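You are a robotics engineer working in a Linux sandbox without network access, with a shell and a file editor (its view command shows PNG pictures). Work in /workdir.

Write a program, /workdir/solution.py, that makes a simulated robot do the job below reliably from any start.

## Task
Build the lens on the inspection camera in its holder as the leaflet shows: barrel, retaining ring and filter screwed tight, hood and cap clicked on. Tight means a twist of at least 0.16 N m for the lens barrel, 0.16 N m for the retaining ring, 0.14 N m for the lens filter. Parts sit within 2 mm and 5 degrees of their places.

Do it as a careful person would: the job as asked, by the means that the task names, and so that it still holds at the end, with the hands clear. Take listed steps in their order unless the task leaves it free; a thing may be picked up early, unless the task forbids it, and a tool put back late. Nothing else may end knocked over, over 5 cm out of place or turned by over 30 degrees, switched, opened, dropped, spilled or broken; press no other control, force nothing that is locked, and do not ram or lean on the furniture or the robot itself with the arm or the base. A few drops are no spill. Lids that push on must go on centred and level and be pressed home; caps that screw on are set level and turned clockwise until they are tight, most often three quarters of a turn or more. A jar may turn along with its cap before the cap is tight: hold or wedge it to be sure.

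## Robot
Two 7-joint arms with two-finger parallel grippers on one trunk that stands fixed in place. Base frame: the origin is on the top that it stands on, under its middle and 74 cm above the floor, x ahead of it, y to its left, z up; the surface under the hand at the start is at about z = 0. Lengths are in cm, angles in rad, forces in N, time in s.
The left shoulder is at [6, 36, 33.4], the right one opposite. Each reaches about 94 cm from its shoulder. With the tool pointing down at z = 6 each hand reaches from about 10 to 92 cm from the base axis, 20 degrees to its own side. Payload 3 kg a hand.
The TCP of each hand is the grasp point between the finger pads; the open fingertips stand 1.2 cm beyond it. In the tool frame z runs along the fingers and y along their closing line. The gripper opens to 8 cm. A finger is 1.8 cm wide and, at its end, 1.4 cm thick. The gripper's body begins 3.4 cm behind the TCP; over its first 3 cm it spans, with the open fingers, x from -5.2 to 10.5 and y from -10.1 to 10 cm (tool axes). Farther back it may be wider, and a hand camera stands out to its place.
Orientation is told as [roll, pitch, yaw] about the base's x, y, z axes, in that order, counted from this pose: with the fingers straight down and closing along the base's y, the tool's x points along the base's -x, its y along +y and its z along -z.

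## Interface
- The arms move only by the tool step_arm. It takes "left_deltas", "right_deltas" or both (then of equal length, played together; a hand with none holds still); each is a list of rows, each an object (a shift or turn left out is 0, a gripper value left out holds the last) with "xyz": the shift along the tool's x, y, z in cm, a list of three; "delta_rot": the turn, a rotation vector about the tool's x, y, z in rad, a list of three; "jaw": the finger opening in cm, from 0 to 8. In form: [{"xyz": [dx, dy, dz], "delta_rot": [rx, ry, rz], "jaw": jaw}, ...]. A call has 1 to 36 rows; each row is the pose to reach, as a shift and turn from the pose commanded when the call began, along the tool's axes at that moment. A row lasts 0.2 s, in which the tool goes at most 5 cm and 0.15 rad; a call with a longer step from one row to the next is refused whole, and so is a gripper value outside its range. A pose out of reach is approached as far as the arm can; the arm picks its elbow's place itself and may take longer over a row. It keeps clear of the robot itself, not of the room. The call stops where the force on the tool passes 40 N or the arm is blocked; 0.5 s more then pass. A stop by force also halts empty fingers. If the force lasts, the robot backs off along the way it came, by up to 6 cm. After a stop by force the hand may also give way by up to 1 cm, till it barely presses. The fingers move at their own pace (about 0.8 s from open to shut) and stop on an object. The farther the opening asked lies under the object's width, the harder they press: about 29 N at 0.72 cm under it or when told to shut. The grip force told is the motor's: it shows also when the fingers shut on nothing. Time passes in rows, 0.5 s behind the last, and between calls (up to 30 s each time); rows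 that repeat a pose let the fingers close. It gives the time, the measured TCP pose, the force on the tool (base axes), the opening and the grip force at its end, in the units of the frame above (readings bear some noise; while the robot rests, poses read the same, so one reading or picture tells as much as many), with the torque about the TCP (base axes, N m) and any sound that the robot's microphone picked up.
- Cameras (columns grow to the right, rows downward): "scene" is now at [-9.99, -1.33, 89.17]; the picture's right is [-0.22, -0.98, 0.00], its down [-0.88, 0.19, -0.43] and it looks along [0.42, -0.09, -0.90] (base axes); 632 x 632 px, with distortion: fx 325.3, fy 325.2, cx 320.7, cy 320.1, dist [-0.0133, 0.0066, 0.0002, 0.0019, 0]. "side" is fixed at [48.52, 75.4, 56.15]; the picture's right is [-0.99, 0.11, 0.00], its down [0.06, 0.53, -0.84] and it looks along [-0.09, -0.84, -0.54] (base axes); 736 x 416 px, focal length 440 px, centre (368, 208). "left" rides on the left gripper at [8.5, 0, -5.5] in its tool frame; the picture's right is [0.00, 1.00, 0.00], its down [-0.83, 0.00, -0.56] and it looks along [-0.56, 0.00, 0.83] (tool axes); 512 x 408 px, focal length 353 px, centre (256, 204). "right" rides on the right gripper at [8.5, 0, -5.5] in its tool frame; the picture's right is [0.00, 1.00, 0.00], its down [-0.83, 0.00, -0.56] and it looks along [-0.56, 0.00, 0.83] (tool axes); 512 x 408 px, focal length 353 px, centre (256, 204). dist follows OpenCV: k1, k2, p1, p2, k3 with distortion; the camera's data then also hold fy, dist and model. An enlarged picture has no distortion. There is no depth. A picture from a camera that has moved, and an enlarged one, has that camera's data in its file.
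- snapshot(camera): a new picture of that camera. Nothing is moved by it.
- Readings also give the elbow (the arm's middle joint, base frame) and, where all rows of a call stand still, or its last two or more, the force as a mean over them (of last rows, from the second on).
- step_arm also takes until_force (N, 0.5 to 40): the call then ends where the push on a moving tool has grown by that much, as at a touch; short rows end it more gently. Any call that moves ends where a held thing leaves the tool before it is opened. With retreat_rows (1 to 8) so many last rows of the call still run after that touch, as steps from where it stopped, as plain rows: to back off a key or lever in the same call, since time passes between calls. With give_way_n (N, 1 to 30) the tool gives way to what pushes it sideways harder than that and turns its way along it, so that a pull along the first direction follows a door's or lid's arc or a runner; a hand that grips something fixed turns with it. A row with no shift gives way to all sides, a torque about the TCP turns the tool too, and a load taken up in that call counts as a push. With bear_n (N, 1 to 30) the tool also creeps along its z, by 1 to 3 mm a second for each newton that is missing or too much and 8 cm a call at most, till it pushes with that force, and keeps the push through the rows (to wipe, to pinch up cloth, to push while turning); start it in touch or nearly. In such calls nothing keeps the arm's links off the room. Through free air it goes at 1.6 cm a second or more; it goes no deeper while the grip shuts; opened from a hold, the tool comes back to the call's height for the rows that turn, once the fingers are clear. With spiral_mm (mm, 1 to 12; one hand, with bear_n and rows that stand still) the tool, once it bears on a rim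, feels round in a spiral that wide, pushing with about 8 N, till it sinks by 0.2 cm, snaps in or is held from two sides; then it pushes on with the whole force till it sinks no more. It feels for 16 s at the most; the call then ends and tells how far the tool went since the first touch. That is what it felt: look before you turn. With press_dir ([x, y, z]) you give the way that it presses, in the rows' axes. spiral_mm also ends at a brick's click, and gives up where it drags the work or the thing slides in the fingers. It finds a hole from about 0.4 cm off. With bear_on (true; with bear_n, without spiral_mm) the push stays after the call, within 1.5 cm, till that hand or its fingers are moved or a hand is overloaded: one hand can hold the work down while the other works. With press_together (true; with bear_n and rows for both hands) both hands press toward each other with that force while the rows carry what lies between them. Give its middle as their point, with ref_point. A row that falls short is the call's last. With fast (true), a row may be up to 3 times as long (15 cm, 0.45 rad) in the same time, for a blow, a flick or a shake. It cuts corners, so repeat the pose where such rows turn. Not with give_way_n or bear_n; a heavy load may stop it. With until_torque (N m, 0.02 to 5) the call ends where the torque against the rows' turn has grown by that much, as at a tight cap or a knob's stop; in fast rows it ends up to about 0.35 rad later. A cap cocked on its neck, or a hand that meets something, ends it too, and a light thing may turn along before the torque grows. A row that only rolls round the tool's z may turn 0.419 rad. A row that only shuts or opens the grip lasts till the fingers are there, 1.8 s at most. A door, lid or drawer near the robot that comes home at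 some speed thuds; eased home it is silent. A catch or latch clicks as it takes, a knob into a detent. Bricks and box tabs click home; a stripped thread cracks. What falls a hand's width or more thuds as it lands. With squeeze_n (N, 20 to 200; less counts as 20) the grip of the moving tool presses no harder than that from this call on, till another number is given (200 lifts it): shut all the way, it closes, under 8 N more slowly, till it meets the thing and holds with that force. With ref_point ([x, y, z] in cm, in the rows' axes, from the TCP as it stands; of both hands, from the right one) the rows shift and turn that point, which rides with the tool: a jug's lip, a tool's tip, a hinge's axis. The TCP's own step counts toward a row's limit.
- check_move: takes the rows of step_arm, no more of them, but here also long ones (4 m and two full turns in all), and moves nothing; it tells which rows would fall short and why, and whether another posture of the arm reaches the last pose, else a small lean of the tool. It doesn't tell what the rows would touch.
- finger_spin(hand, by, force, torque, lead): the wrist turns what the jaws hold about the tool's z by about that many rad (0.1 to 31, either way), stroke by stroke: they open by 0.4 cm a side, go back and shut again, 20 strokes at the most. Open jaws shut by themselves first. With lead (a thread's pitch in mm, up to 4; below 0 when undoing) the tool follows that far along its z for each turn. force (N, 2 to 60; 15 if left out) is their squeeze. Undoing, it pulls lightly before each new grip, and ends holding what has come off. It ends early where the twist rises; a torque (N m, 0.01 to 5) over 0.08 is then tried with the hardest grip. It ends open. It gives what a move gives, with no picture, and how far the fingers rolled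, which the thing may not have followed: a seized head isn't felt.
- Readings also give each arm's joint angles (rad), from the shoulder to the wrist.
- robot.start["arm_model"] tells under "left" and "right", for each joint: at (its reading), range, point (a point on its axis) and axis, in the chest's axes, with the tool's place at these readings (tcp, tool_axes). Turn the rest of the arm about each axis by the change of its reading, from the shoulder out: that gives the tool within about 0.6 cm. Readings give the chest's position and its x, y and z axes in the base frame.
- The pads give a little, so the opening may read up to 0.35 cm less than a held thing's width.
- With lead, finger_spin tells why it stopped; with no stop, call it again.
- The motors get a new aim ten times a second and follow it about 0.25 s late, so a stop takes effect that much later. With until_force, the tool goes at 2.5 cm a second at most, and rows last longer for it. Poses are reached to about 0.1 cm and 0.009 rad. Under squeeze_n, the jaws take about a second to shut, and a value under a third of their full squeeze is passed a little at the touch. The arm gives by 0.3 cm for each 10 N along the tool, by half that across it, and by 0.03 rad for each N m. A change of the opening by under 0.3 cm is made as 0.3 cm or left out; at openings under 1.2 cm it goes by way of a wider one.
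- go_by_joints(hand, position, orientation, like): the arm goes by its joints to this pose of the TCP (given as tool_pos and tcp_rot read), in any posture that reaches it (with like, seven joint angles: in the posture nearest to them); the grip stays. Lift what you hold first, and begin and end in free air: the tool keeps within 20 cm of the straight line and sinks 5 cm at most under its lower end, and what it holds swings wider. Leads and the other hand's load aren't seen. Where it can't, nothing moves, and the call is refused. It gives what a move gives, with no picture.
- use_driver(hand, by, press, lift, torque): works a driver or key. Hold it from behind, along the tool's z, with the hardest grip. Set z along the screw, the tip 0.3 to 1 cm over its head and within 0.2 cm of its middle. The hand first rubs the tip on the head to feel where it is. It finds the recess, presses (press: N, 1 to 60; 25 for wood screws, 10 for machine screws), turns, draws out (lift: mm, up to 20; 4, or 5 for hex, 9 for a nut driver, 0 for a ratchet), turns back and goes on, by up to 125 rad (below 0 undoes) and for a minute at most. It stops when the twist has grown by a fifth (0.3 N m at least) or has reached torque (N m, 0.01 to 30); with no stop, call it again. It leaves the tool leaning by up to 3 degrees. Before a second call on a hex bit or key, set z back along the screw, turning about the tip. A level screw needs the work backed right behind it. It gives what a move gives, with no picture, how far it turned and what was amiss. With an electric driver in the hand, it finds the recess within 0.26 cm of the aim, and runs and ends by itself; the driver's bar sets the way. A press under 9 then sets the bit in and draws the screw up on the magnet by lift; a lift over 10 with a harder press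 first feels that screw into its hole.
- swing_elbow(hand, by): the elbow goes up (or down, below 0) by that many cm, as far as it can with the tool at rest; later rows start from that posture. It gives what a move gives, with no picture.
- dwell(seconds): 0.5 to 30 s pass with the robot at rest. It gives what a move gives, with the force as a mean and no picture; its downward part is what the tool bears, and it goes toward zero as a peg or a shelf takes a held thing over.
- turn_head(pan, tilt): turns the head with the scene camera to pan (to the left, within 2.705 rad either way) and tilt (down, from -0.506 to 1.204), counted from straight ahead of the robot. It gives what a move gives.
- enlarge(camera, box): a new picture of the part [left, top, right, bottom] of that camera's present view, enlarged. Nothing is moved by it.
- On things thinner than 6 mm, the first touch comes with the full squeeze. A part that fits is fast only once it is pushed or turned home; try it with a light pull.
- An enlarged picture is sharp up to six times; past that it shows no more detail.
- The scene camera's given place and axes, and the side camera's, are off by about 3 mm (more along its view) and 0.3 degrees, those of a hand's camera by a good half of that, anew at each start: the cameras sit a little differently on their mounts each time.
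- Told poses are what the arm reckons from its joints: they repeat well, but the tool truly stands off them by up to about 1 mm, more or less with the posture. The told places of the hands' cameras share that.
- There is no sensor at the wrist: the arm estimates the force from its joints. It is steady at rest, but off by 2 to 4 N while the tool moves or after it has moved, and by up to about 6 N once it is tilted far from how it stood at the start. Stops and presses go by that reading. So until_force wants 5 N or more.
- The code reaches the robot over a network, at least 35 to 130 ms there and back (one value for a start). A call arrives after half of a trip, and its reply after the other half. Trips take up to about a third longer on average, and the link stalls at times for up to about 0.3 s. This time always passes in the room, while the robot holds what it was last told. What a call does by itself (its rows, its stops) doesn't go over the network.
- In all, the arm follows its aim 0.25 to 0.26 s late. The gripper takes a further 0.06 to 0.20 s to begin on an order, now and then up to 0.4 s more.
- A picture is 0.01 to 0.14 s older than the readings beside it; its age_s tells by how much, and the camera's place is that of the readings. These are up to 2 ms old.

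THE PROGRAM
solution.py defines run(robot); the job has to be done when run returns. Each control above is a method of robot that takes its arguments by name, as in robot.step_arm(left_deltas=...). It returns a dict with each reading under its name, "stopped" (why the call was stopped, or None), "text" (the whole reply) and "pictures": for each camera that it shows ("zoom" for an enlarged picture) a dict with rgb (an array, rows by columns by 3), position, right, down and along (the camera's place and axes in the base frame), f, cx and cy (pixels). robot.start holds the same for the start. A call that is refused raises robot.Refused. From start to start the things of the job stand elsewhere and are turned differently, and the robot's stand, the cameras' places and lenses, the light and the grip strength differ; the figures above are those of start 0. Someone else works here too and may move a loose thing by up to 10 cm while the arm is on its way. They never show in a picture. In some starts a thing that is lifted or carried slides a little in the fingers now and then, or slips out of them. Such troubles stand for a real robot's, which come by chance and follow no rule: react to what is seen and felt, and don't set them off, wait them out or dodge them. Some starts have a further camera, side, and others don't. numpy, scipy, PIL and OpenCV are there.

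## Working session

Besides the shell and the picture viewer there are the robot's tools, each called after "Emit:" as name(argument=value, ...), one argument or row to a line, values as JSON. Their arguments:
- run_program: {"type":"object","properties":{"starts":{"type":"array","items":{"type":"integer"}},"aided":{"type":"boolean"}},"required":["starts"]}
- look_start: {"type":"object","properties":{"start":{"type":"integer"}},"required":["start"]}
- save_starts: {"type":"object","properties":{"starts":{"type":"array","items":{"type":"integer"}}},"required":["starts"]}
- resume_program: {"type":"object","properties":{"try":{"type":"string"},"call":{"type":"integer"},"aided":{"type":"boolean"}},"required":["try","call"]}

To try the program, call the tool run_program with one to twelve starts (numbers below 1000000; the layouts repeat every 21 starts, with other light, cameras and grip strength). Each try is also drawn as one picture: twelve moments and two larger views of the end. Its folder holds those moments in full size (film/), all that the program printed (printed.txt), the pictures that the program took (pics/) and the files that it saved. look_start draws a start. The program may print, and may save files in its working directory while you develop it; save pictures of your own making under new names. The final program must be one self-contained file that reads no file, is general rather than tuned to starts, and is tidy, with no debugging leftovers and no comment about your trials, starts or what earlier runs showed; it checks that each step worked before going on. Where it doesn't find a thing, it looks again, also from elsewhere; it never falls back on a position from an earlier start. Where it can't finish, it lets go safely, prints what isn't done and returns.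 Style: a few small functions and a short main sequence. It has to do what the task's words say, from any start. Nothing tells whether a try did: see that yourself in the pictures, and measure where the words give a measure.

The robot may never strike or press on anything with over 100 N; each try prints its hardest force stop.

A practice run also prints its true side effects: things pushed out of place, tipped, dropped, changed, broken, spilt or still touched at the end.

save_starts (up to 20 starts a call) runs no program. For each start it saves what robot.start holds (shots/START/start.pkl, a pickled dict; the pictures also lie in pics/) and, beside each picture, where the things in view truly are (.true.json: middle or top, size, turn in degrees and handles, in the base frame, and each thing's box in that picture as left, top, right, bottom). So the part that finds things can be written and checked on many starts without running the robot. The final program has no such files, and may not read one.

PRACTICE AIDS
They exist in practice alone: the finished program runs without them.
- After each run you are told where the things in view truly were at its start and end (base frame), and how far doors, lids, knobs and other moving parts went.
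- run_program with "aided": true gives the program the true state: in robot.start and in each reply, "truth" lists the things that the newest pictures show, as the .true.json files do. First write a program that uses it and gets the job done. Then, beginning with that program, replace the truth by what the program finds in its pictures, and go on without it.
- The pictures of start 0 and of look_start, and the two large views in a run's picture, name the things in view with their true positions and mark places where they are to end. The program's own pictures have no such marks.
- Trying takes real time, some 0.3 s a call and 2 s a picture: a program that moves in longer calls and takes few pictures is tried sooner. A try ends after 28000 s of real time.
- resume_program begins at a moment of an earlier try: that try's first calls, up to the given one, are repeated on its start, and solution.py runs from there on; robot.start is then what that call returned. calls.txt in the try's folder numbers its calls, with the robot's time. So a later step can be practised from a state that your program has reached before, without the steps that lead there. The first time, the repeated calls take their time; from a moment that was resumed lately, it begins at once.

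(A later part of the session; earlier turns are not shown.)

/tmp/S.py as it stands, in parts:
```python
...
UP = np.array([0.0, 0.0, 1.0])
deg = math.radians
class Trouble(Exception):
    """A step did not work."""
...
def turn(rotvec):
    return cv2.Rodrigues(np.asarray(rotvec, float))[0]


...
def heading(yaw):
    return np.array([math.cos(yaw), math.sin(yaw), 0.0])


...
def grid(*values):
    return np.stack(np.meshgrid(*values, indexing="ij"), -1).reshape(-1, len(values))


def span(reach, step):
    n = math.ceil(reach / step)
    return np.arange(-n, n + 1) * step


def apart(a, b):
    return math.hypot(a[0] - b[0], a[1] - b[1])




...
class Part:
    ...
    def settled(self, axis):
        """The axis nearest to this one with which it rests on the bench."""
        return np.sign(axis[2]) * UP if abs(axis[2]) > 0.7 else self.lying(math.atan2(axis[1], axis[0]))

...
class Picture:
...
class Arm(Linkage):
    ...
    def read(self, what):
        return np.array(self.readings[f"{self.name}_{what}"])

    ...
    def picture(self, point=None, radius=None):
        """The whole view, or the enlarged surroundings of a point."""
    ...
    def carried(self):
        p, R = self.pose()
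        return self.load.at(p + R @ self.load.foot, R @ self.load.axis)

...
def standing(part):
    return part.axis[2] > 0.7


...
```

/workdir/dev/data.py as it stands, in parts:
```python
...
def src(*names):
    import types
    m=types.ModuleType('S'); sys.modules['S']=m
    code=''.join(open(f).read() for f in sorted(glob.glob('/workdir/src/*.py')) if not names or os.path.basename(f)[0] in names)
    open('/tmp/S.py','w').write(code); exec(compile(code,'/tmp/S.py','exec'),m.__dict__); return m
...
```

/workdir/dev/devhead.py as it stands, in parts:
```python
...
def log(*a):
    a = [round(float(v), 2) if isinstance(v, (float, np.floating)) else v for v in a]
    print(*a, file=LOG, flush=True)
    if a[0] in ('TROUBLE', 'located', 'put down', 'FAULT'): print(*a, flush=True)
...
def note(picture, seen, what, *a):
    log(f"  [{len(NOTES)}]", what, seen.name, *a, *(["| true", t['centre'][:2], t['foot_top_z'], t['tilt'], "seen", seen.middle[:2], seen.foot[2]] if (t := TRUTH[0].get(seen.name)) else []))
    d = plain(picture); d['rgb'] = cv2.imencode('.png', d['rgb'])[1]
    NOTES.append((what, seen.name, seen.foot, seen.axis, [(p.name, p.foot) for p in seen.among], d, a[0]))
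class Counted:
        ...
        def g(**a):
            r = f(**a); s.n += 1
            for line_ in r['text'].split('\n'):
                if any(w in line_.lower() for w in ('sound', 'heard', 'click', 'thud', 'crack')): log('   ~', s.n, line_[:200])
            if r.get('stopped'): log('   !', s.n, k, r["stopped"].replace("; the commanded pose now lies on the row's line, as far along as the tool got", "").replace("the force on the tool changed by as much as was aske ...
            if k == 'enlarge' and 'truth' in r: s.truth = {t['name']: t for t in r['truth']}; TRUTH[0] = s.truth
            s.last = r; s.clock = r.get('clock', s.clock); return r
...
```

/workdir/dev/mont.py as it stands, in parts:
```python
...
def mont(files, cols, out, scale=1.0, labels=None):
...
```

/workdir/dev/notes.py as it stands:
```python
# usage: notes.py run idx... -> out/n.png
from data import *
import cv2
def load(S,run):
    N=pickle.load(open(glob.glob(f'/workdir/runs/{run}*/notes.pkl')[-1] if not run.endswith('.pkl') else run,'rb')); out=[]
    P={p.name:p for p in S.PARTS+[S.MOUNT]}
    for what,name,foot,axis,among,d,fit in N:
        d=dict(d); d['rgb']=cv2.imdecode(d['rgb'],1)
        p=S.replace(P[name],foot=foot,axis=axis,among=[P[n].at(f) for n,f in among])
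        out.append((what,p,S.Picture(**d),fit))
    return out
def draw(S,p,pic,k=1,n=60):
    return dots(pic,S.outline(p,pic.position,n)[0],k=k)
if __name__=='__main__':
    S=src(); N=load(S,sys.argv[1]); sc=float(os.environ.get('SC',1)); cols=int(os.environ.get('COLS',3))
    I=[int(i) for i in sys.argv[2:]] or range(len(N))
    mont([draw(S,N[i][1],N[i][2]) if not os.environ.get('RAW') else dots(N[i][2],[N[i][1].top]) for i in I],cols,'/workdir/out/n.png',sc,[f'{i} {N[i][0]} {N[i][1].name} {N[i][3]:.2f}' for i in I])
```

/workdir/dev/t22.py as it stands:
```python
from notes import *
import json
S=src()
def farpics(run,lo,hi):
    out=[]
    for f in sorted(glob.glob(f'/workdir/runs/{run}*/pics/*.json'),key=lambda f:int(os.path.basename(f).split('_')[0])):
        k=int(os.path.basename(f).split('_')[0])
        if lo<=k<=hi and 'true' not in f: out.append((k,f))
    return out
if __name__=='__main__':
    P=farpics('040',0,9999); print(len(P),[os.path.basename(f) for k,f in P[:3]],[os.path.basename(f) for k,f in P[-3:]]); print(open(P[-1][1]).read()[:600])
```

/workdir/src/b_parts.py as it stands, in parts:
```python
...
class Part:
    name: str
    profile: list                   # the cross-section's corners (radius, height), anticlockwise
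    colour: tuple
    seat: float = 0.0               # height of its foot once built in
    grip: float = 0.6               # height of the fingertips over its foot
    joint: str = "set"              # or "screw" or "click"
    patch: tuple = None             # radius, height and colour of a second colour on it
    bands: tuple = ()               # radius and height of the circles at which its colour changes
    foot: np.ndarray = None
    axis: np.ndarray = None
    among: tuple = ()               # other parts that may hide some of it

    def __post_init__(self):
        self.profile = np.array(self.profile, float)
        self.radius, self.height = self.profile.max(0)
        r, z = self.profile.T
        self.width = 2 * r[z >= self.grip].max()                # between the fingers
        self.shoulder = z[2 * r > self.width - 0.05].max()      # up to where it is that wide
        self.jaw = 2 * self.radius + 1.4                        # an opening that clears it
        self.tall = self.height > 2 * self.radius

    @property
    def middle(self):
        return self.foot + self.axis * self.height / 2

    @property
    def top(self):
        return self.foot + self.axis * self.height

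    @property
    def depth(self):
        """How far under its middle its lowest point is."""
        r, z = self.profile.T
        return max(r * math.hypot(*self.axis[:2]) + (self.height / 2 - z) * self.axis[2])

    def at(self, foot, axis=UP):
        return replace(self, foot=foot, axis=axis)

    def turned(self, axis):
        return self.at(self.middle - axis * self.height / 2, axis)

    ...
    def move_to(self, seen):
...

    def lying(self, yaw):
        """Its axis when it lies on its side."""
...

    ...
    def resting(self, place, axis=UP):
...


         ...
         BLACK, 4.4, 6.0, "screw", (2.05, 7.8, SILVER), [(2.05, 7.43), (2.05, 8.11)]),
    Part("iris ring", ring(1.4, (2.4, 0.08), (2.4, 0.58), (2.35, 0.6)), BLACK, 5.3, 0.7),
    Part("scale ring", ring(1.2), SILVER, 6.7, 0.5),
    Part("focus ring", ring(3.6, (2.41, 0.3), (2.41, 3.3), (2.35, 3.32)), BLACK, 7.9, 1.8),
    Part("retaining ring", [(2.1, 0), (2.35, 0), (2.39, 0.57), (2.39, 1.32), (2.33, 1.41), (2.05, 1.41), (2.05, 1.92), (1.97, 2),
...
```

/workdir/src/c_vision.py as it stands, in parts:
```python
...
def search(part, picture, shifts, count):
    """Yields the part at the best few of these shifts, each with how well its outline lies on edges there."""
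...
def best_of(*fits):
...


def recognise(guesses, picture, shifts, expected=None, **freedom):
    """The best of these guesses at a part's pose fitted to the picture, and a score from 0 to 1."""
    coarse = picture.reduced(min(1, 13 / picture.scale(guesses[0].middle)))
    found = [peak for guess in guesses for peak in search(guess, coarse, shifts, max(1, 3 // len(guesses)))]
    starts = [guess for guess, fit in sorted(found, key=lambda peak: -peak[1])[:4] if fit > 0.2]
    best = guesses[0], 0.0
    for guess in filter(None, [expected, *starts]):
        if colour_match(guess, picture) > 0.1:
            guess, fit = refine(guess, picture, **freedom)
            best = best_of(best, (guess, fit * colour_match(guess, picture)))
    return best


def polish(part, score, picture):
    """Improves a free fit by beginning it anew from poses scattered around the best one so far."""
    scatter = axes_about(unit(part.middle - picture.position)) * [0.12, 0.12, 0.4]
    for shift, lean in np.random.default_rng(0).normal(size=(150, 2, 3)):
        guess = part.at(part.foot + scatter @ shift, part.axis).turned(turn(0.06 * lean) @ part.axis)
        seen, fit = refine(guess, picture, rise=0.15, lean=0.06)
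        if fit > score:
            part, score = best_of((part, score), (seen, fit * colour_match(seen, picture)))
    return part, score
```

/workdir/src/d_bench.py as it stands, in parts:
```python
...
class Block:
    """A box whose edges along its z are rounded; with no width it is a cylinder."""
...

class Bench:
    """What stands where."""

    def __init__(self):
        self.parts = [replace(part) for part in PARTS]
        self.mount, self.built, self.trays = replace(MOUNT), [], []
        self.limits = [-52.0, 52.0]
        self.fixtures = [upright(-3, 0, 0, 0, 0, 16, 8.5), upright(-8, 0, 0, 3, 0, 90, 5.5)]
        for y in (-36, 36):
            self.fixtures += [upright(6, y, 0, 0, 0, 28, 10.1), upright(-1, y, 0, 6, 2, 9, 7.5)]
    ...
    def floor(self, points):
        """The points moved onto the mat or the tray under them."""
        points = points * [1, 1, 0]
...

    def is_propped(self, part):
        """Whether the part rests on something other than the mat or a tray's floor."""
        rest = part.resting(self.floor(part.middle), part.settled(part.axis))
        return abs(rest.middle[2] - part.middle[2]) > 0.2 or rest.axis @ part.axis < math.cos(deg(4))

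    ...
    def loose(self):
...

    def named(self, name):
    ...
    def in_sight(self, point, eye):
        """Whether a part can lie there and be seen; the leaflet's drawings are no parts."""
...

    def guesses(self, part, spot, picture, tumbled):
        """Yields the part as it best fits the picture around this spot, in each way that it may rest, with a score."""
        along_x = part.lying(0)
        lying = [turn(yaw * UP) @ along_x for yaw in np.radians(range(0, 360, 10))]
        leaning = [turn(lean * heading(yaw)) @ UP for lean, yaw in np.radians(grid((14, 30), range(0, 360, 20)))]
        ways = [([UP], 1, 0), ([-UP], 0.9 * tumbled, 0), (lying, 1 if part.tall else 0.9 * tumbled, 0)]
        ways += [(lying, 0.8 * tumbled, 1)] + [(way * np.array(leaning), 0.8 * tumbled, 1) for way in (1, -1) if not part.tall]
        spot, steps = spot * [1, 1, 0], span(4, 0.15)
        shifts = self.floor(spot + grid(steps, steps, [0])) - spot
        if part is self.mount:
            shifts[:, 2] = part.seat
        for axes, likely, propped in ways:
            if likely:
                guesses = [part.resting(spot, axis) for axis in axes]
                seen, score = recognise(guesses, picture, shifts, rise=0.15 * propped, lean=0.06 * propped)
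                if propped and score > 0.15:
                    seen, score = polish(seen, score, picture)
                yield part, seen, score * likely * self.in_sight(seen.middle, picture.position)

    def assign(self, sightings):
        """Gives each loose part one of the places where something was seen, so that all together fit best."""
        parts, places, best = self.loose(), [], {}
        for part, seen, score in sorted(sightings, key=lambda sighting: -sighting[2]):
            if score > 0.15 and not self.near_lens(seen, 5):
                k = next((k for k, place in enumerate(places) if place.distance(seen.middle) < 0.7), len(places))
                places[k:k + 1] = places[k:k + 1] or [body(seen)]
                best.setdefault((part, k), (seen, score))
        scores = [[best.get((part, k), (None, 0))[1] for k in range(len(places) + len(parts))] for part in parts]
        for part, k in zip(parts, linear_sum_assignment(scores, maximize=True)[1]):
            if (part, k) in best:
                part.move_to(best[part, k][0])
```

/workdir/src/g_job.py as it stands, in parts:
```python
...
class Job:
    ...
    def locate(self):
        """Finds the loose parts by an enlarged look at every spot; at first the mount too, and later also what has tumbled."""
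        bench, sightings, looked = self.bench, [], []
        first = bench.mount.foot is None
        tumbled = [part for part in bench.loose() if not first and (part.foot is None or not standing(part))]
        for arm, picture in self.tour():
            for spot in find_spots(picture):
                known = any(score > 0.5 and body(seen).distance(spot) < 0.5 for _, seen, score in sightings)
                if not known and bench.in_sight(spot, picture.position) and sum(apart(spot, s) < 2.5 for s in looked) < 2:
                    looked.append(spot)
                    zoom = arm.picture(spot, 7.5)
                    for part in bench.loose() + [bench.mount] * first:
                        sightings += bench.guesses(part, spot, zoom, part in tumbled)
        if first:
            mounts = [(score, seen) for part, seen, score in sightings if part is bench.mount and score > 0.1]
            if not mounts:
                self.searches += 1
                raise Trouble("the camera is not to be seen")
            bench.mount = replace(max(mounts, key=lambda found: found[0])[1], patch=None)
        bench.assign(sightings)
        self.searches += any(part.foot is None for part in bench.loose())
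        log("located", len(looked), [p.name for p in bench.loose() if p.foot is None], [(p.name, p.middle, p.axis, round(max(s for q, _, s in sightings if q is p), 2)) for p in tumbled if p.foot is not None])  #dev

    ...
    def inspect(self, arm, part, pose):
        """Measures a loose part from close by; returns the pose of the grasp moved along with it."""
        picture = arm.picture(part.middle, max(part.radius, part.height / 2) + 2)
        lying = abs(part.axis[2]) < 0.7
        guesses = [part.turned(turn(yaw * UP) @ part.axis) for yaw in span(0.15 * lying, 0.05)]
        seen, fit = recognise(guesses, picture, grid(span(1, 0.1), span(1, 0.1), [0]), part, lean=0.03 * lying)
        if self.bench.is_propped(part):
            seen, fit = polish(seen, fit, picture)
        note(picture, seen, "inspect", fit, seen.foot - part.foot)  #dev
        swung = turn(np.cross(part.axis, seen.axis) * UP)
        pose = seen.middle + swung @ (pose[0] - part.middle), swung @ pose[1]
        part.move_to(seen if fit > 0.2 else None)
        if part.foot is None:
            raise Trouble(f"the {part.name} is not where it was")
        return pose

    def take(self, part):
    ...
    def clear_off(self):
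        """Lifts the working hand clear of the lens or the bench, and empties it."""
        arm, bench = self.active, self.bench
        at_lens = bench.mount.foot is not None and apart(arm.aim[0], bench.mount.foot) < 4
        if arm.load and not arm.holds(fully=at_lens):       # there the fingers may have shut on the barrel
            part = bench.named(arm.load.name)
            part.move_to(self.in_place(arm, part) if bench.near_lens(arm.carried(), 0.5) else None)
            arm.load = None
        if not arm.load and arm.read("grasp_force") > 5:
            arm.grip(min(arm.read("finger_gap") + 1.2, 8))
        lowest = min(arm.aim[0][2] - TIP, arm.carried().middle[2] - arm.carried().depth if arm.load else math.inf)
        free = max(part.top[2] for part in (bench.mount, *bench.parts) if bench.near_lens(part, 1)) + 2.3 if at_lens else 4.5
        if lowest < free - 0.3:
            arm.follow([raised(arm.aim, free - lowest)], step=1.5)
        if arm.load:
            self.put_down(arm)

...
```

View /workdir/out/n.png

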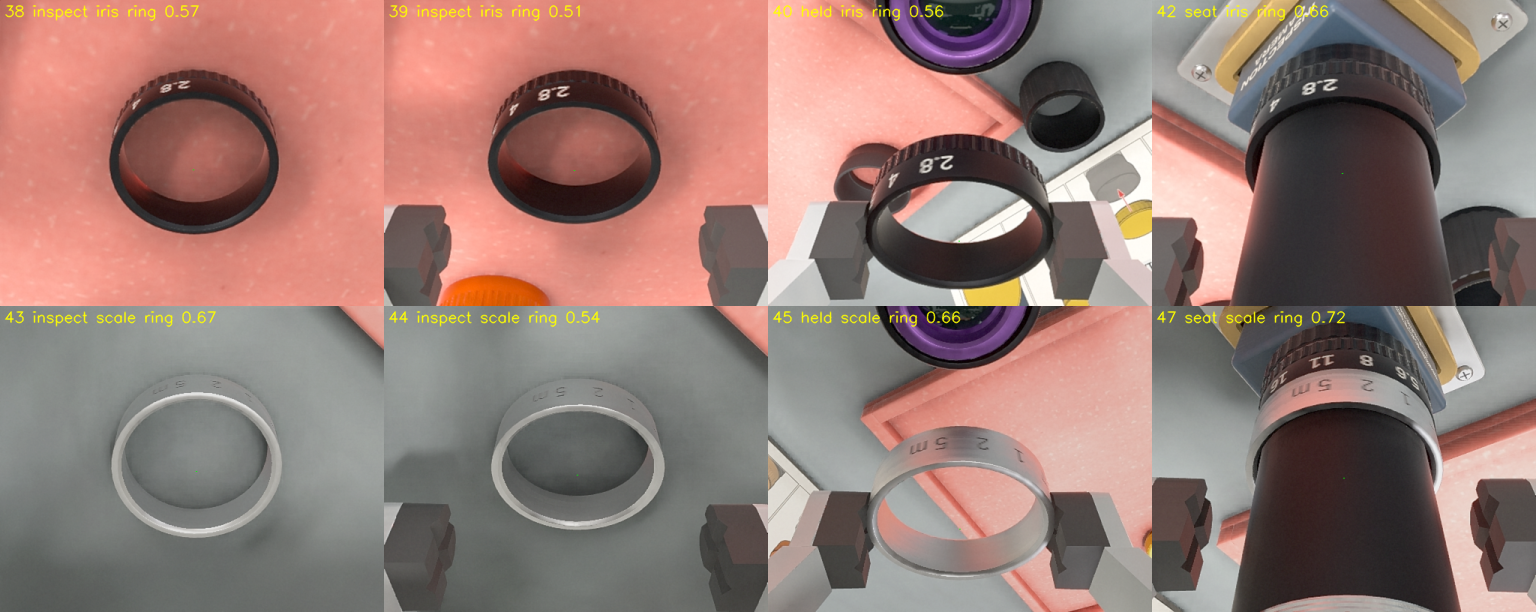

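```bash
cd /workdir && python3 - <<'EOF'
def sub(f, a, b):
    s=open(f).read(); assert s.count(a)==1, (f, a, s.count(a)); open(f,'w').write(s.replace(a,b))
f='src/b_parts.py'
sub(f,'''    foot: np.ndarray = None
''','''    ends_alike: bool = False
    astray: bool = False            # once lost, it may rest in any way
    foot: np.ndarray = None
''')
sub(f,'BLACK, 5.3, 0.7),','BLACK, 5.3, 0.7, ends_alike=True),')
sub(f,'SILVER, 6.7, 0.5),','SILVER, 6.7, 0.5, ends_alike=True),')
sub(f,'BLACK, 7.9, 1.8),','BLACK, 7.9, 1.8, ends_alike=True),')
sub(f,'''    def at(self, foot''','''    @property
    def lowest(self):
        return self.middle[2] - self.depth

    def at(self, foot''')
f='src/c_vision.py'
sub(f,"key=lambda peak: -peak[1])[:4] if fit > 0.2]","key=lambda peak: -peak[1])[:4 + len(guesses) // 20] if fit > 0.2]")
sub(f,"def polish(part, score, picture):","def polish(part, score, picture, floor=0.0):")
sub(f,"        if fit > score:\n","        if fit > score and seen.lowest > floor - 0.15:\n")
s=open('src/d_bench.py').read()
a=s.index('    def guesses(self'); b=s.index('    def assign(self')
s=s[:a]+'''    def guesses(self, part, spot, picture, reach):
        """Yields the part as it best fits the picture around this spot, in each way that it may rest, with a score."""
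        spot, steps = spot * [1, 1, 0], span(reach, 0.15)
        shifts = self.floor(spot + grid(steps, steps, [0])) - spot
        if part is self.mount:
            shifts[:, 2] = part.seat
        for axes, likely, propped in ways_to_rest(part):
            guesses = [part.resting(spot, axis) for axis in axes]
            seen, score = recognise(guesses, picture, shifts, rise=0.15 * propped, lean=(0.06 if propped else 0.02) * (len(axes) > 1))
            if propped and score > 0.15:
                seen, score = polish(seen, score, picture, self.floor(seen.middle)[2])
            if part.ends_alike and seen.axis @ [0.1, 0.2, 1] < 0:
                seen = seen.turned(-seen.axis)
            yield seen, score * likely * self.in_sight(seen.middle, picture.position)

'''+s[b:]
s=s.replace('''class Bench:
''','''def ways_to_rest(part):
    """Yields sets of axes that the part may have, each with how likely that is and whether it is propped up then."""
    yield [UP], 1, False
    if part.tall or part.astray:
        along_x = part.lying(0)
        yield [turn(yaw * UP) @ along_x for yaw in np.radians(range(0, 360, 10))], 1, False
    if part.astray:
        leans = range(78, 103, 6) if part.tall else range(15, 180, 15)
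        yield [-UP], 0.95, False
        yield [turn(lean * heading(yaw)) @ UP for lean, yaw in np.radians(grid(leans, range(0, 360, 15)))], 0.8, True


class Bench:
''')
open('src/d_bench.py','w').write(s)
f='src/g_job.py'
sub(f,'''        tumbled = [part for part in bench.loose() if not first and (part.foot is None or not standing(part))]
''','''        for part in bench.loose():
            part.astray |= part.foot is None and not first
''')
sub(f,"sightings += bench.guesses(part, spot, zoom, part in tumbled)","sightings += [(part, *guess) for guess in bench.guesses(part, spot, zoom, 4)]")
sub(f,"for p in tumbled if p.foot is not None])","for p in bench.loose() if p.astray and p.foot is not None])")
s=open(f).read()
a=s.index('        lying = abs(part.axis[2]) < 0.7\n'); b=s.index('        return pose\n')
s=s[:a]+'''        lying = abs(part.axis[2]) < 0.7
        guesses = [part.turned(turn(yaw * UP) @ part.axis) for yaw in span(0.15 * lying, 0.05)]
        seen, fit = recognise(guesses, picture, grid(span(1, 0.1), span(1, 0.1), [0]), part, lean=0.03 * lying)
        if part.astray:
            seen, fit = best_of((seen, fit * 0.8 ** self.bench.is_propped(part)), *self.bench.guesses(part, part.middle, picture, 1.5))
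        note(picture, seen, "inspect", fit, seen.foot - part.foot, seen.axis)  #dev
        swung, alike = turn(np.cross(part.axis, seen.axis) * UP), part.axis @ seen.axis > math.cos(deg(15))
        pose = seen.middle + swung @ (pose[0] - part.middle), swung @ pose[1]
        part.move_to(seen if fit > 0.2 else None)
        if part.foot is None or not alike:
            raise Trouble(f"the {part.name} is not as it was")
'''+s[b:]
s=s.replace("arm.carried().middle[2] - arm.carried().depth if arm.load","arm.carried().lowest if arm.load")
open(f,'w').write(s)
EOF
cat > dev/t23.py <<'EOF'
from notes import *
import re
S=src()
def bench(f):
    st=pickle.load(open(f,'rb')); b=S.Bench(); b.trays=[S.Block(*t) for t in st['trays']]; b.leaflet=[S.Block(*t) for t in st['leaflet']]; b.limits=st['limits']; return b
if __name__=='__main__':
  for run,idx in (('040',[18,19,22,23,26,27,31,32,35,36,50,51,54,55,58,59,62,63,16,17,45,67]),('039',[12,13,14,19,20,21,0,1]),('038',[22,25,26,29,33,38,39,43,48,53,54]))[int(sys.argv[1]):int(sys.argv[2])]:
    N=load(S,run); f=glob.glob(f'/workdir/runs/{run}*')[0]; b=bench(f+'/state_end.pkl')
    txt=open(f+'/log.txt' if os.path.exists(f+'/log.txt') else f+'/printed.txt').read()
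    for i in idx:
        what,p,pic,f0=N[i]; m=re.search(rf'\[{i}\] .*true \[(.*?)\] \[(.*?)\] (\d+)',txt)
        xy=np.array(eval(m[1])); z=np.mean(eval(m[2])); t=time.time(); p.astray=True
        G=list(b.guesses(p,p.middle,pic,1.5)); s,f1=S.best_of(*G); tilt=np.degrees(np.arccos(np.clip(s.axis[2],-1,1)))
        print(run,i,p.name,[round(float(g[1]),2) for g in G],(s.middle-[*xy,z]).round(2),round(tilt),'true',m[3],'' if abs(tilt-int(m[3]))<8 else 'WRONG',round(time.time()-t,1),flush=True)
EOF
python3 dev/t23.py 0 1 > out/a.txt 2>&1 & python3 dev/t23.py 1 3 > out/b.txt 2>&1; wait; cat out/a.txt out/b.txt
```

```text
040 18 rear lens cell [0.38, 0.0, 0.7, 0.61] [0.01 0.05 0.  ] 180 true 180  1.7
040 19 rear lens cell [0.25, 0.0, 0.75, 0.65] [0.07 0.01 0.  ] 180 true 180  1.8
040 22 rear lens cell [0.29, 0.77, 0.24, 0.66] [ 0.06  0.12 -0.  ] 91 true 90  2.1
040 23 rear lens cell [0.0, 0.76, 0.04, 0.66] [ 0.06  0.1  -0.  ] 90 true 90  1.9
040 26 rear lens cell [0.7, 0.21, 0.41, 0.39] [0.03 0.07 0.  ] 0 true 0  2.0
040 27 rear lens cell [0.68, 0.33, 0.39, 0.55] [0.01 0.1  0.  ] 0 true 0  1.9
040 31 short spacer [0.07, 0.65, 0.06, 0.54] [ 0.04 -0.   -0.  ] 89 true 90  2.1
040 32 short spacer [0.09, 0.5, 0.11, 0.49] [ 0.03 -0.07 -0.  ] 90 true 90  2.1
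040 35 short spacer [0.66, 0.39, 0.42, 0.43] [0.   0.05 0.  ] 0 true 0  2.3
040 36 short spacer [0.63, 0.38, 0.44, 0.58] [0.01 0.07 0.  ] 0 true 0  2.2
040 50 third lens cell [0.28, 0.24, 0.26, 0.63] [ 0.06  0.03 -0.14] 56 true 57  1.7
040 51 third lens cell [0.36, 0.17, 0.32, 0.67] [ 0.07  0.05 -0.  ] 57 true 57  1.8
040 54 third lens cell [0.63, 0.0, 0.41, 0.48] [0.08 0.1  0.  ] 0 true 0  1.8
040 55 third lens cell [0.51, 0.0, 0.34, 0.44] [0.03 0.03 0.  ] 0 true 0  1.8
040 58 third lens cell [0.14, 0.75, 0.0, 0.62] [ 0.04 -0.02 -0.  ] 91 true 90  1.8
040 59 third lens cell [0.17, 0.62, 0.07, 0.54] [ 0.06 -0.06 -0.  ] 91 true 90  2.0
040 62 third lens cell [0.46, 0.38, 0.66, 0.59] [ 0.01 -0.03  0.  ] 180 true 180  1.9
040 63 third lens cell [0.32, 0.34, 0.68, 0.6] [ 0.02 -0.02  0.  ] 180 true 180  1.9
040 16 retaining ring [0.56, 0.09, 0.24, 0.38] [ 0.04 -0.02  0.  ] 0 true 0  3.1
040 17 retaining ring [0.5, 0.07, 0.14, 0.33] [ 0.02 -0.    0.  ] 0 true 0  2.8
040 45 aperture stop [0.63, 0.48, 0.51, 0.47] [-0.03  0.12  0.  ] 0 true 0  2.3
040 67 long spacer [0.64, 0.33, 0.31, 0.43] [0.04 0.04 0.  ] 0 true 0  2.7
039 12 lens filter [0.22, 0.04, 0.21, 0.61] [ 0.03 -0.01 -0.  ] 26 true 26  1.8
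039 13 lens filter [0.0, 0.41, 0.15, 0.57] [0.07 0.13 0.05] 26 true 26  1.9
039 14 lens filter [0.0, 0.0, 0.0, 0.59] [ 0.03  0.07 -0.06] 24 true 26  1.9
039 19 lens filter [0.16, 0.15, 0.13, 0.56] [-0.02 -0.02  0.  ] 29 true 28  1.9
039 20 lens filter [0.08, 0.15, 0.06, 0.62] [ 0.04  0.1  -0.06] 28 true 28  1.9
039 21 lens filter [0.26, 0.09, 0.1, 0.6] [ 0.05 -0.03 -0.04] 27 true 28  1.9
039 0 lens filter [0.63, 0.22, 0.34, 0.38] [ 0.05 -0.08  0.  ] 0 true 0  2.0
039 1 lens filter [0.62, 0.28, 0.37, 0.64] [-0.02 -0.01 -0.03] 1 true 0  2.1
038 22 lens barrel [0.0, 0.44, 0.0, 0.51] [-0.   -0.08 -0.11] 92 true 93  2.9
038 25 lens barrel [0.13, 0.54, 0.0, 0.54] [-0.04  0.14  0.04] 94 true 93  3.1
038 26 lens barrel [0.0, 0.66, 0.0, 0.54] [-0.    0.09  0.04] 94 true 93  3.2
038 29 lens barrel [0.0, 0.53, 0.0, 0.43] [0.03 0.02 0.09] 92 true 92  3.0
038 33 lens barrel [0.5, 0.0, 0.0, 0.0] [ 0.03  0.07 -0.  ] 0 true 0  0.7
038 38 iris ring [0.57, 0.05, 0.46, 0.64] [ 0.05 -0.06 -0.01] 2 true 0  2.2
038 39 iris ring [0.51, 0.06, 0.45, 0.35] [-0.03 -0.04  0.  ] 0 true 0  2.3
038 43 scale ring [0.66, 0.24, 0.74, 0.33] [0.03 0.02 0.  ] 0 true 0  2.0
038 48 focus ring [0.56, 0.28, 0.59, 0.32] [0.03 0.09 0.  ] 0 true 0  2.6
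038 53 retaining ring [0.47, 0.1, 0.28, 0.36] [0.03 0.   0.  ] 0 true 0  3.3
038 54 retaining ring [0.37, 0.08, 0.25, 0.3] [0.01 0.04 0.  ] 0 true 0  3.4
```

```bash
cd /workdir && python3 - <<'EOF'
def sub(f, a, b):
    s=open(f).read(); assert s.count(a)==1, (f, a, s.count(a)); open(f,'w').write(s.replace(a,b))
f='src/d_bench.py'
sub(f,'''    def is_propped(self, part):
        """Whether the part rests on something other than the mat or a tray's floor."""
        rest = part.resting(self.floor(part.middle), part.settled(part.axis))
''','''    def at_rest(self, part):
        """The part as it would rest on the mat or the tray under it."""
        return part.resting(self.floor(part.middle), part.settled(part.axis))

    def is_propped(self, part):
        rest = self.at_rest(part)
''')
sub(f,'''            if part.ends_alike''','''            if not propped and part is not self.mount:
                seen = self.at_rest(seen)
            if part.ends_alike''')
EOF
cat > dev/t24.py <<'EOF'
from t23 import *
from t22 import farpics
import json, cv2
b=bench('/workdir/runs/040_start0/state_end.pkl')
T={'rear lens cell':(49.5,32.2,.7),'short spacer':(33.7,14.3,2.5),'third lens cell':(20.6,11,1.6),'retaining ring':(40,7.2,2.3),'lens filter':(54.2,-55.8,2.4),'lens hood':(34.7,-26.5,2.1),'dust cap':(31.8,4.1,1.5),'lens barrel':(36.2,-45.8,3)}
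ims=[];lab=[]
for k,f in farpics('040',495,600):
    d=json.load(open(f))
    if 'zoom' not in f or d['position'][2]<30: continue
    pic=S.Picture(np.array(d['position']),np.stack([d['right'],d['down'],d['along']],1),d['f'],(d['cx'],d['cy']),cv2.imread(f[:-4]+'png')[...,::-1].copy())
    ray=pic.axes@[(256-d['cx'])/d['f'],(204-d['cy'])/d['f'],1]; spot=pic.position+ray*(1.5-pic.position[2])/ray[2]
    for n,c in T.items():
        if S.apart(c,spot)<4:
            p=b.named(n); p.astray=True; G=list(b.guesses(p,spot,pic,4)); s,f1=S.best_of(*G)
            print(k,n,[round(float(g[1]),2) for g in G],(s.middle-c).round(2),s.axis.round(2),flush=True); ims.append(draw(S,s,pic)[52:356,104:408]); lab.append(f'{k} {n}')
mont(ims,5,'/workdir/out/n.png',1,lab)
EOF
python3 dev/t24.py
```

```text
542 retaining ring [0.43, 0.27, 0.43, 0.51] [-0.25  0.06  0.2 ] [ 0.39 -0.15 -0.91]
546 rear lens cell [0.37, 0.41, 0.65, 0.4] [-0.1   0.05  0.  ] [-0. -0. -1.]
549 short spacer [0.05, 0.63, 0.05, 0.51] [-0.14  0.03 -0.  ] [-0.62 -0.78  0.  ]
563 dust cap [0.42, 0.25, 0.48, 0.52] [-0.19  0.3   0.6 ] [0.28 0.07 0.96]
574 third lens cell [0.12, 0.66, 0.2, 0.53] [-0.06  0.05  0.1 ] [-1.  0.  0.]
597 lens hood [0.65, 0.34, 0.43, 0.41] [0.17 0.11 0.  ] [0. 0. 1.]
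```

View /workdir/out/n.png

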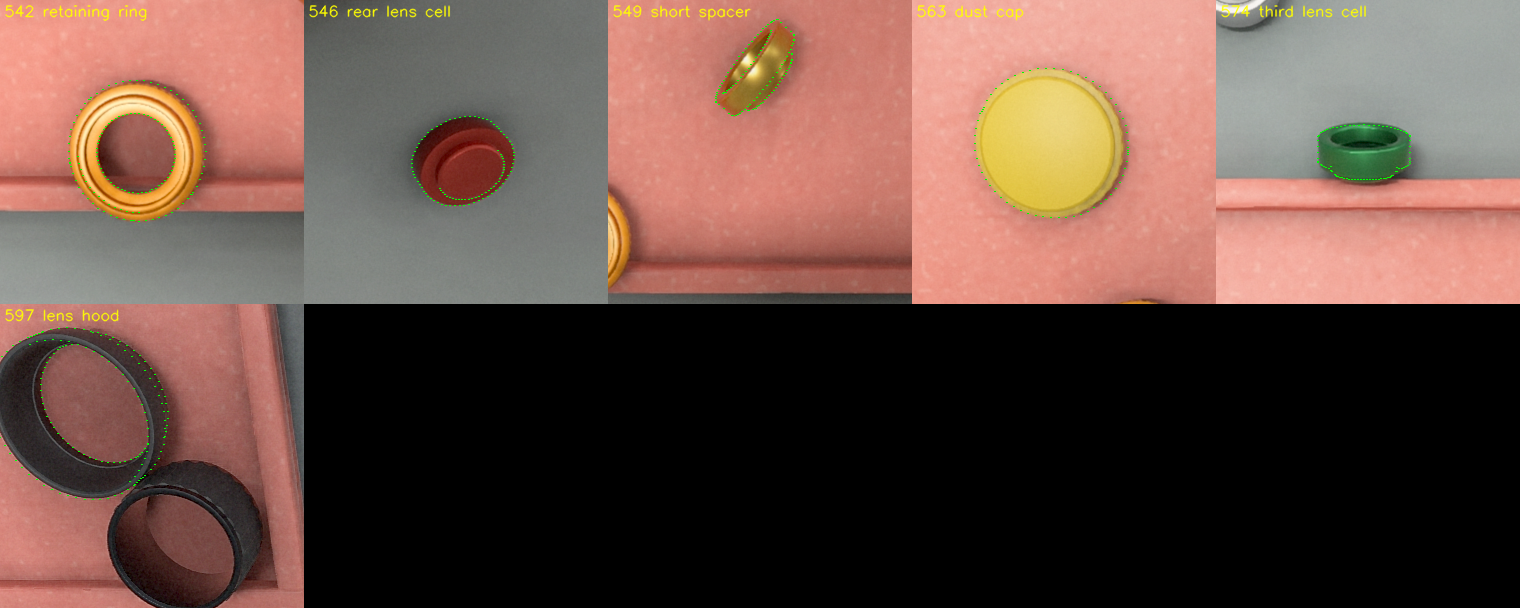

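```bash
cd /workdir && ls && wc -l src/*.py && cat dev/mk.sh && ls runs | tail -5
```

```text
__pycache__
dev
old
out
pics
runs
shots
solution.py
src
start0
   78 src/a_head.py
  107 src/b_parts.py
  215 src/c_vision.py
  210 src/d_bench.py
  286 src/e_arm.py
  197 src/f_plan.py
  395 src/g_job.py
 1488 total
#!/bin/bash
cd /workdir; cat src/*.py dev/devhead.py dev/${1:-r1}.py > solution.py; python3 -m py_compile solution.py && echo built
036_start0
037_start22
038_start22
039_start22
040_start0
```

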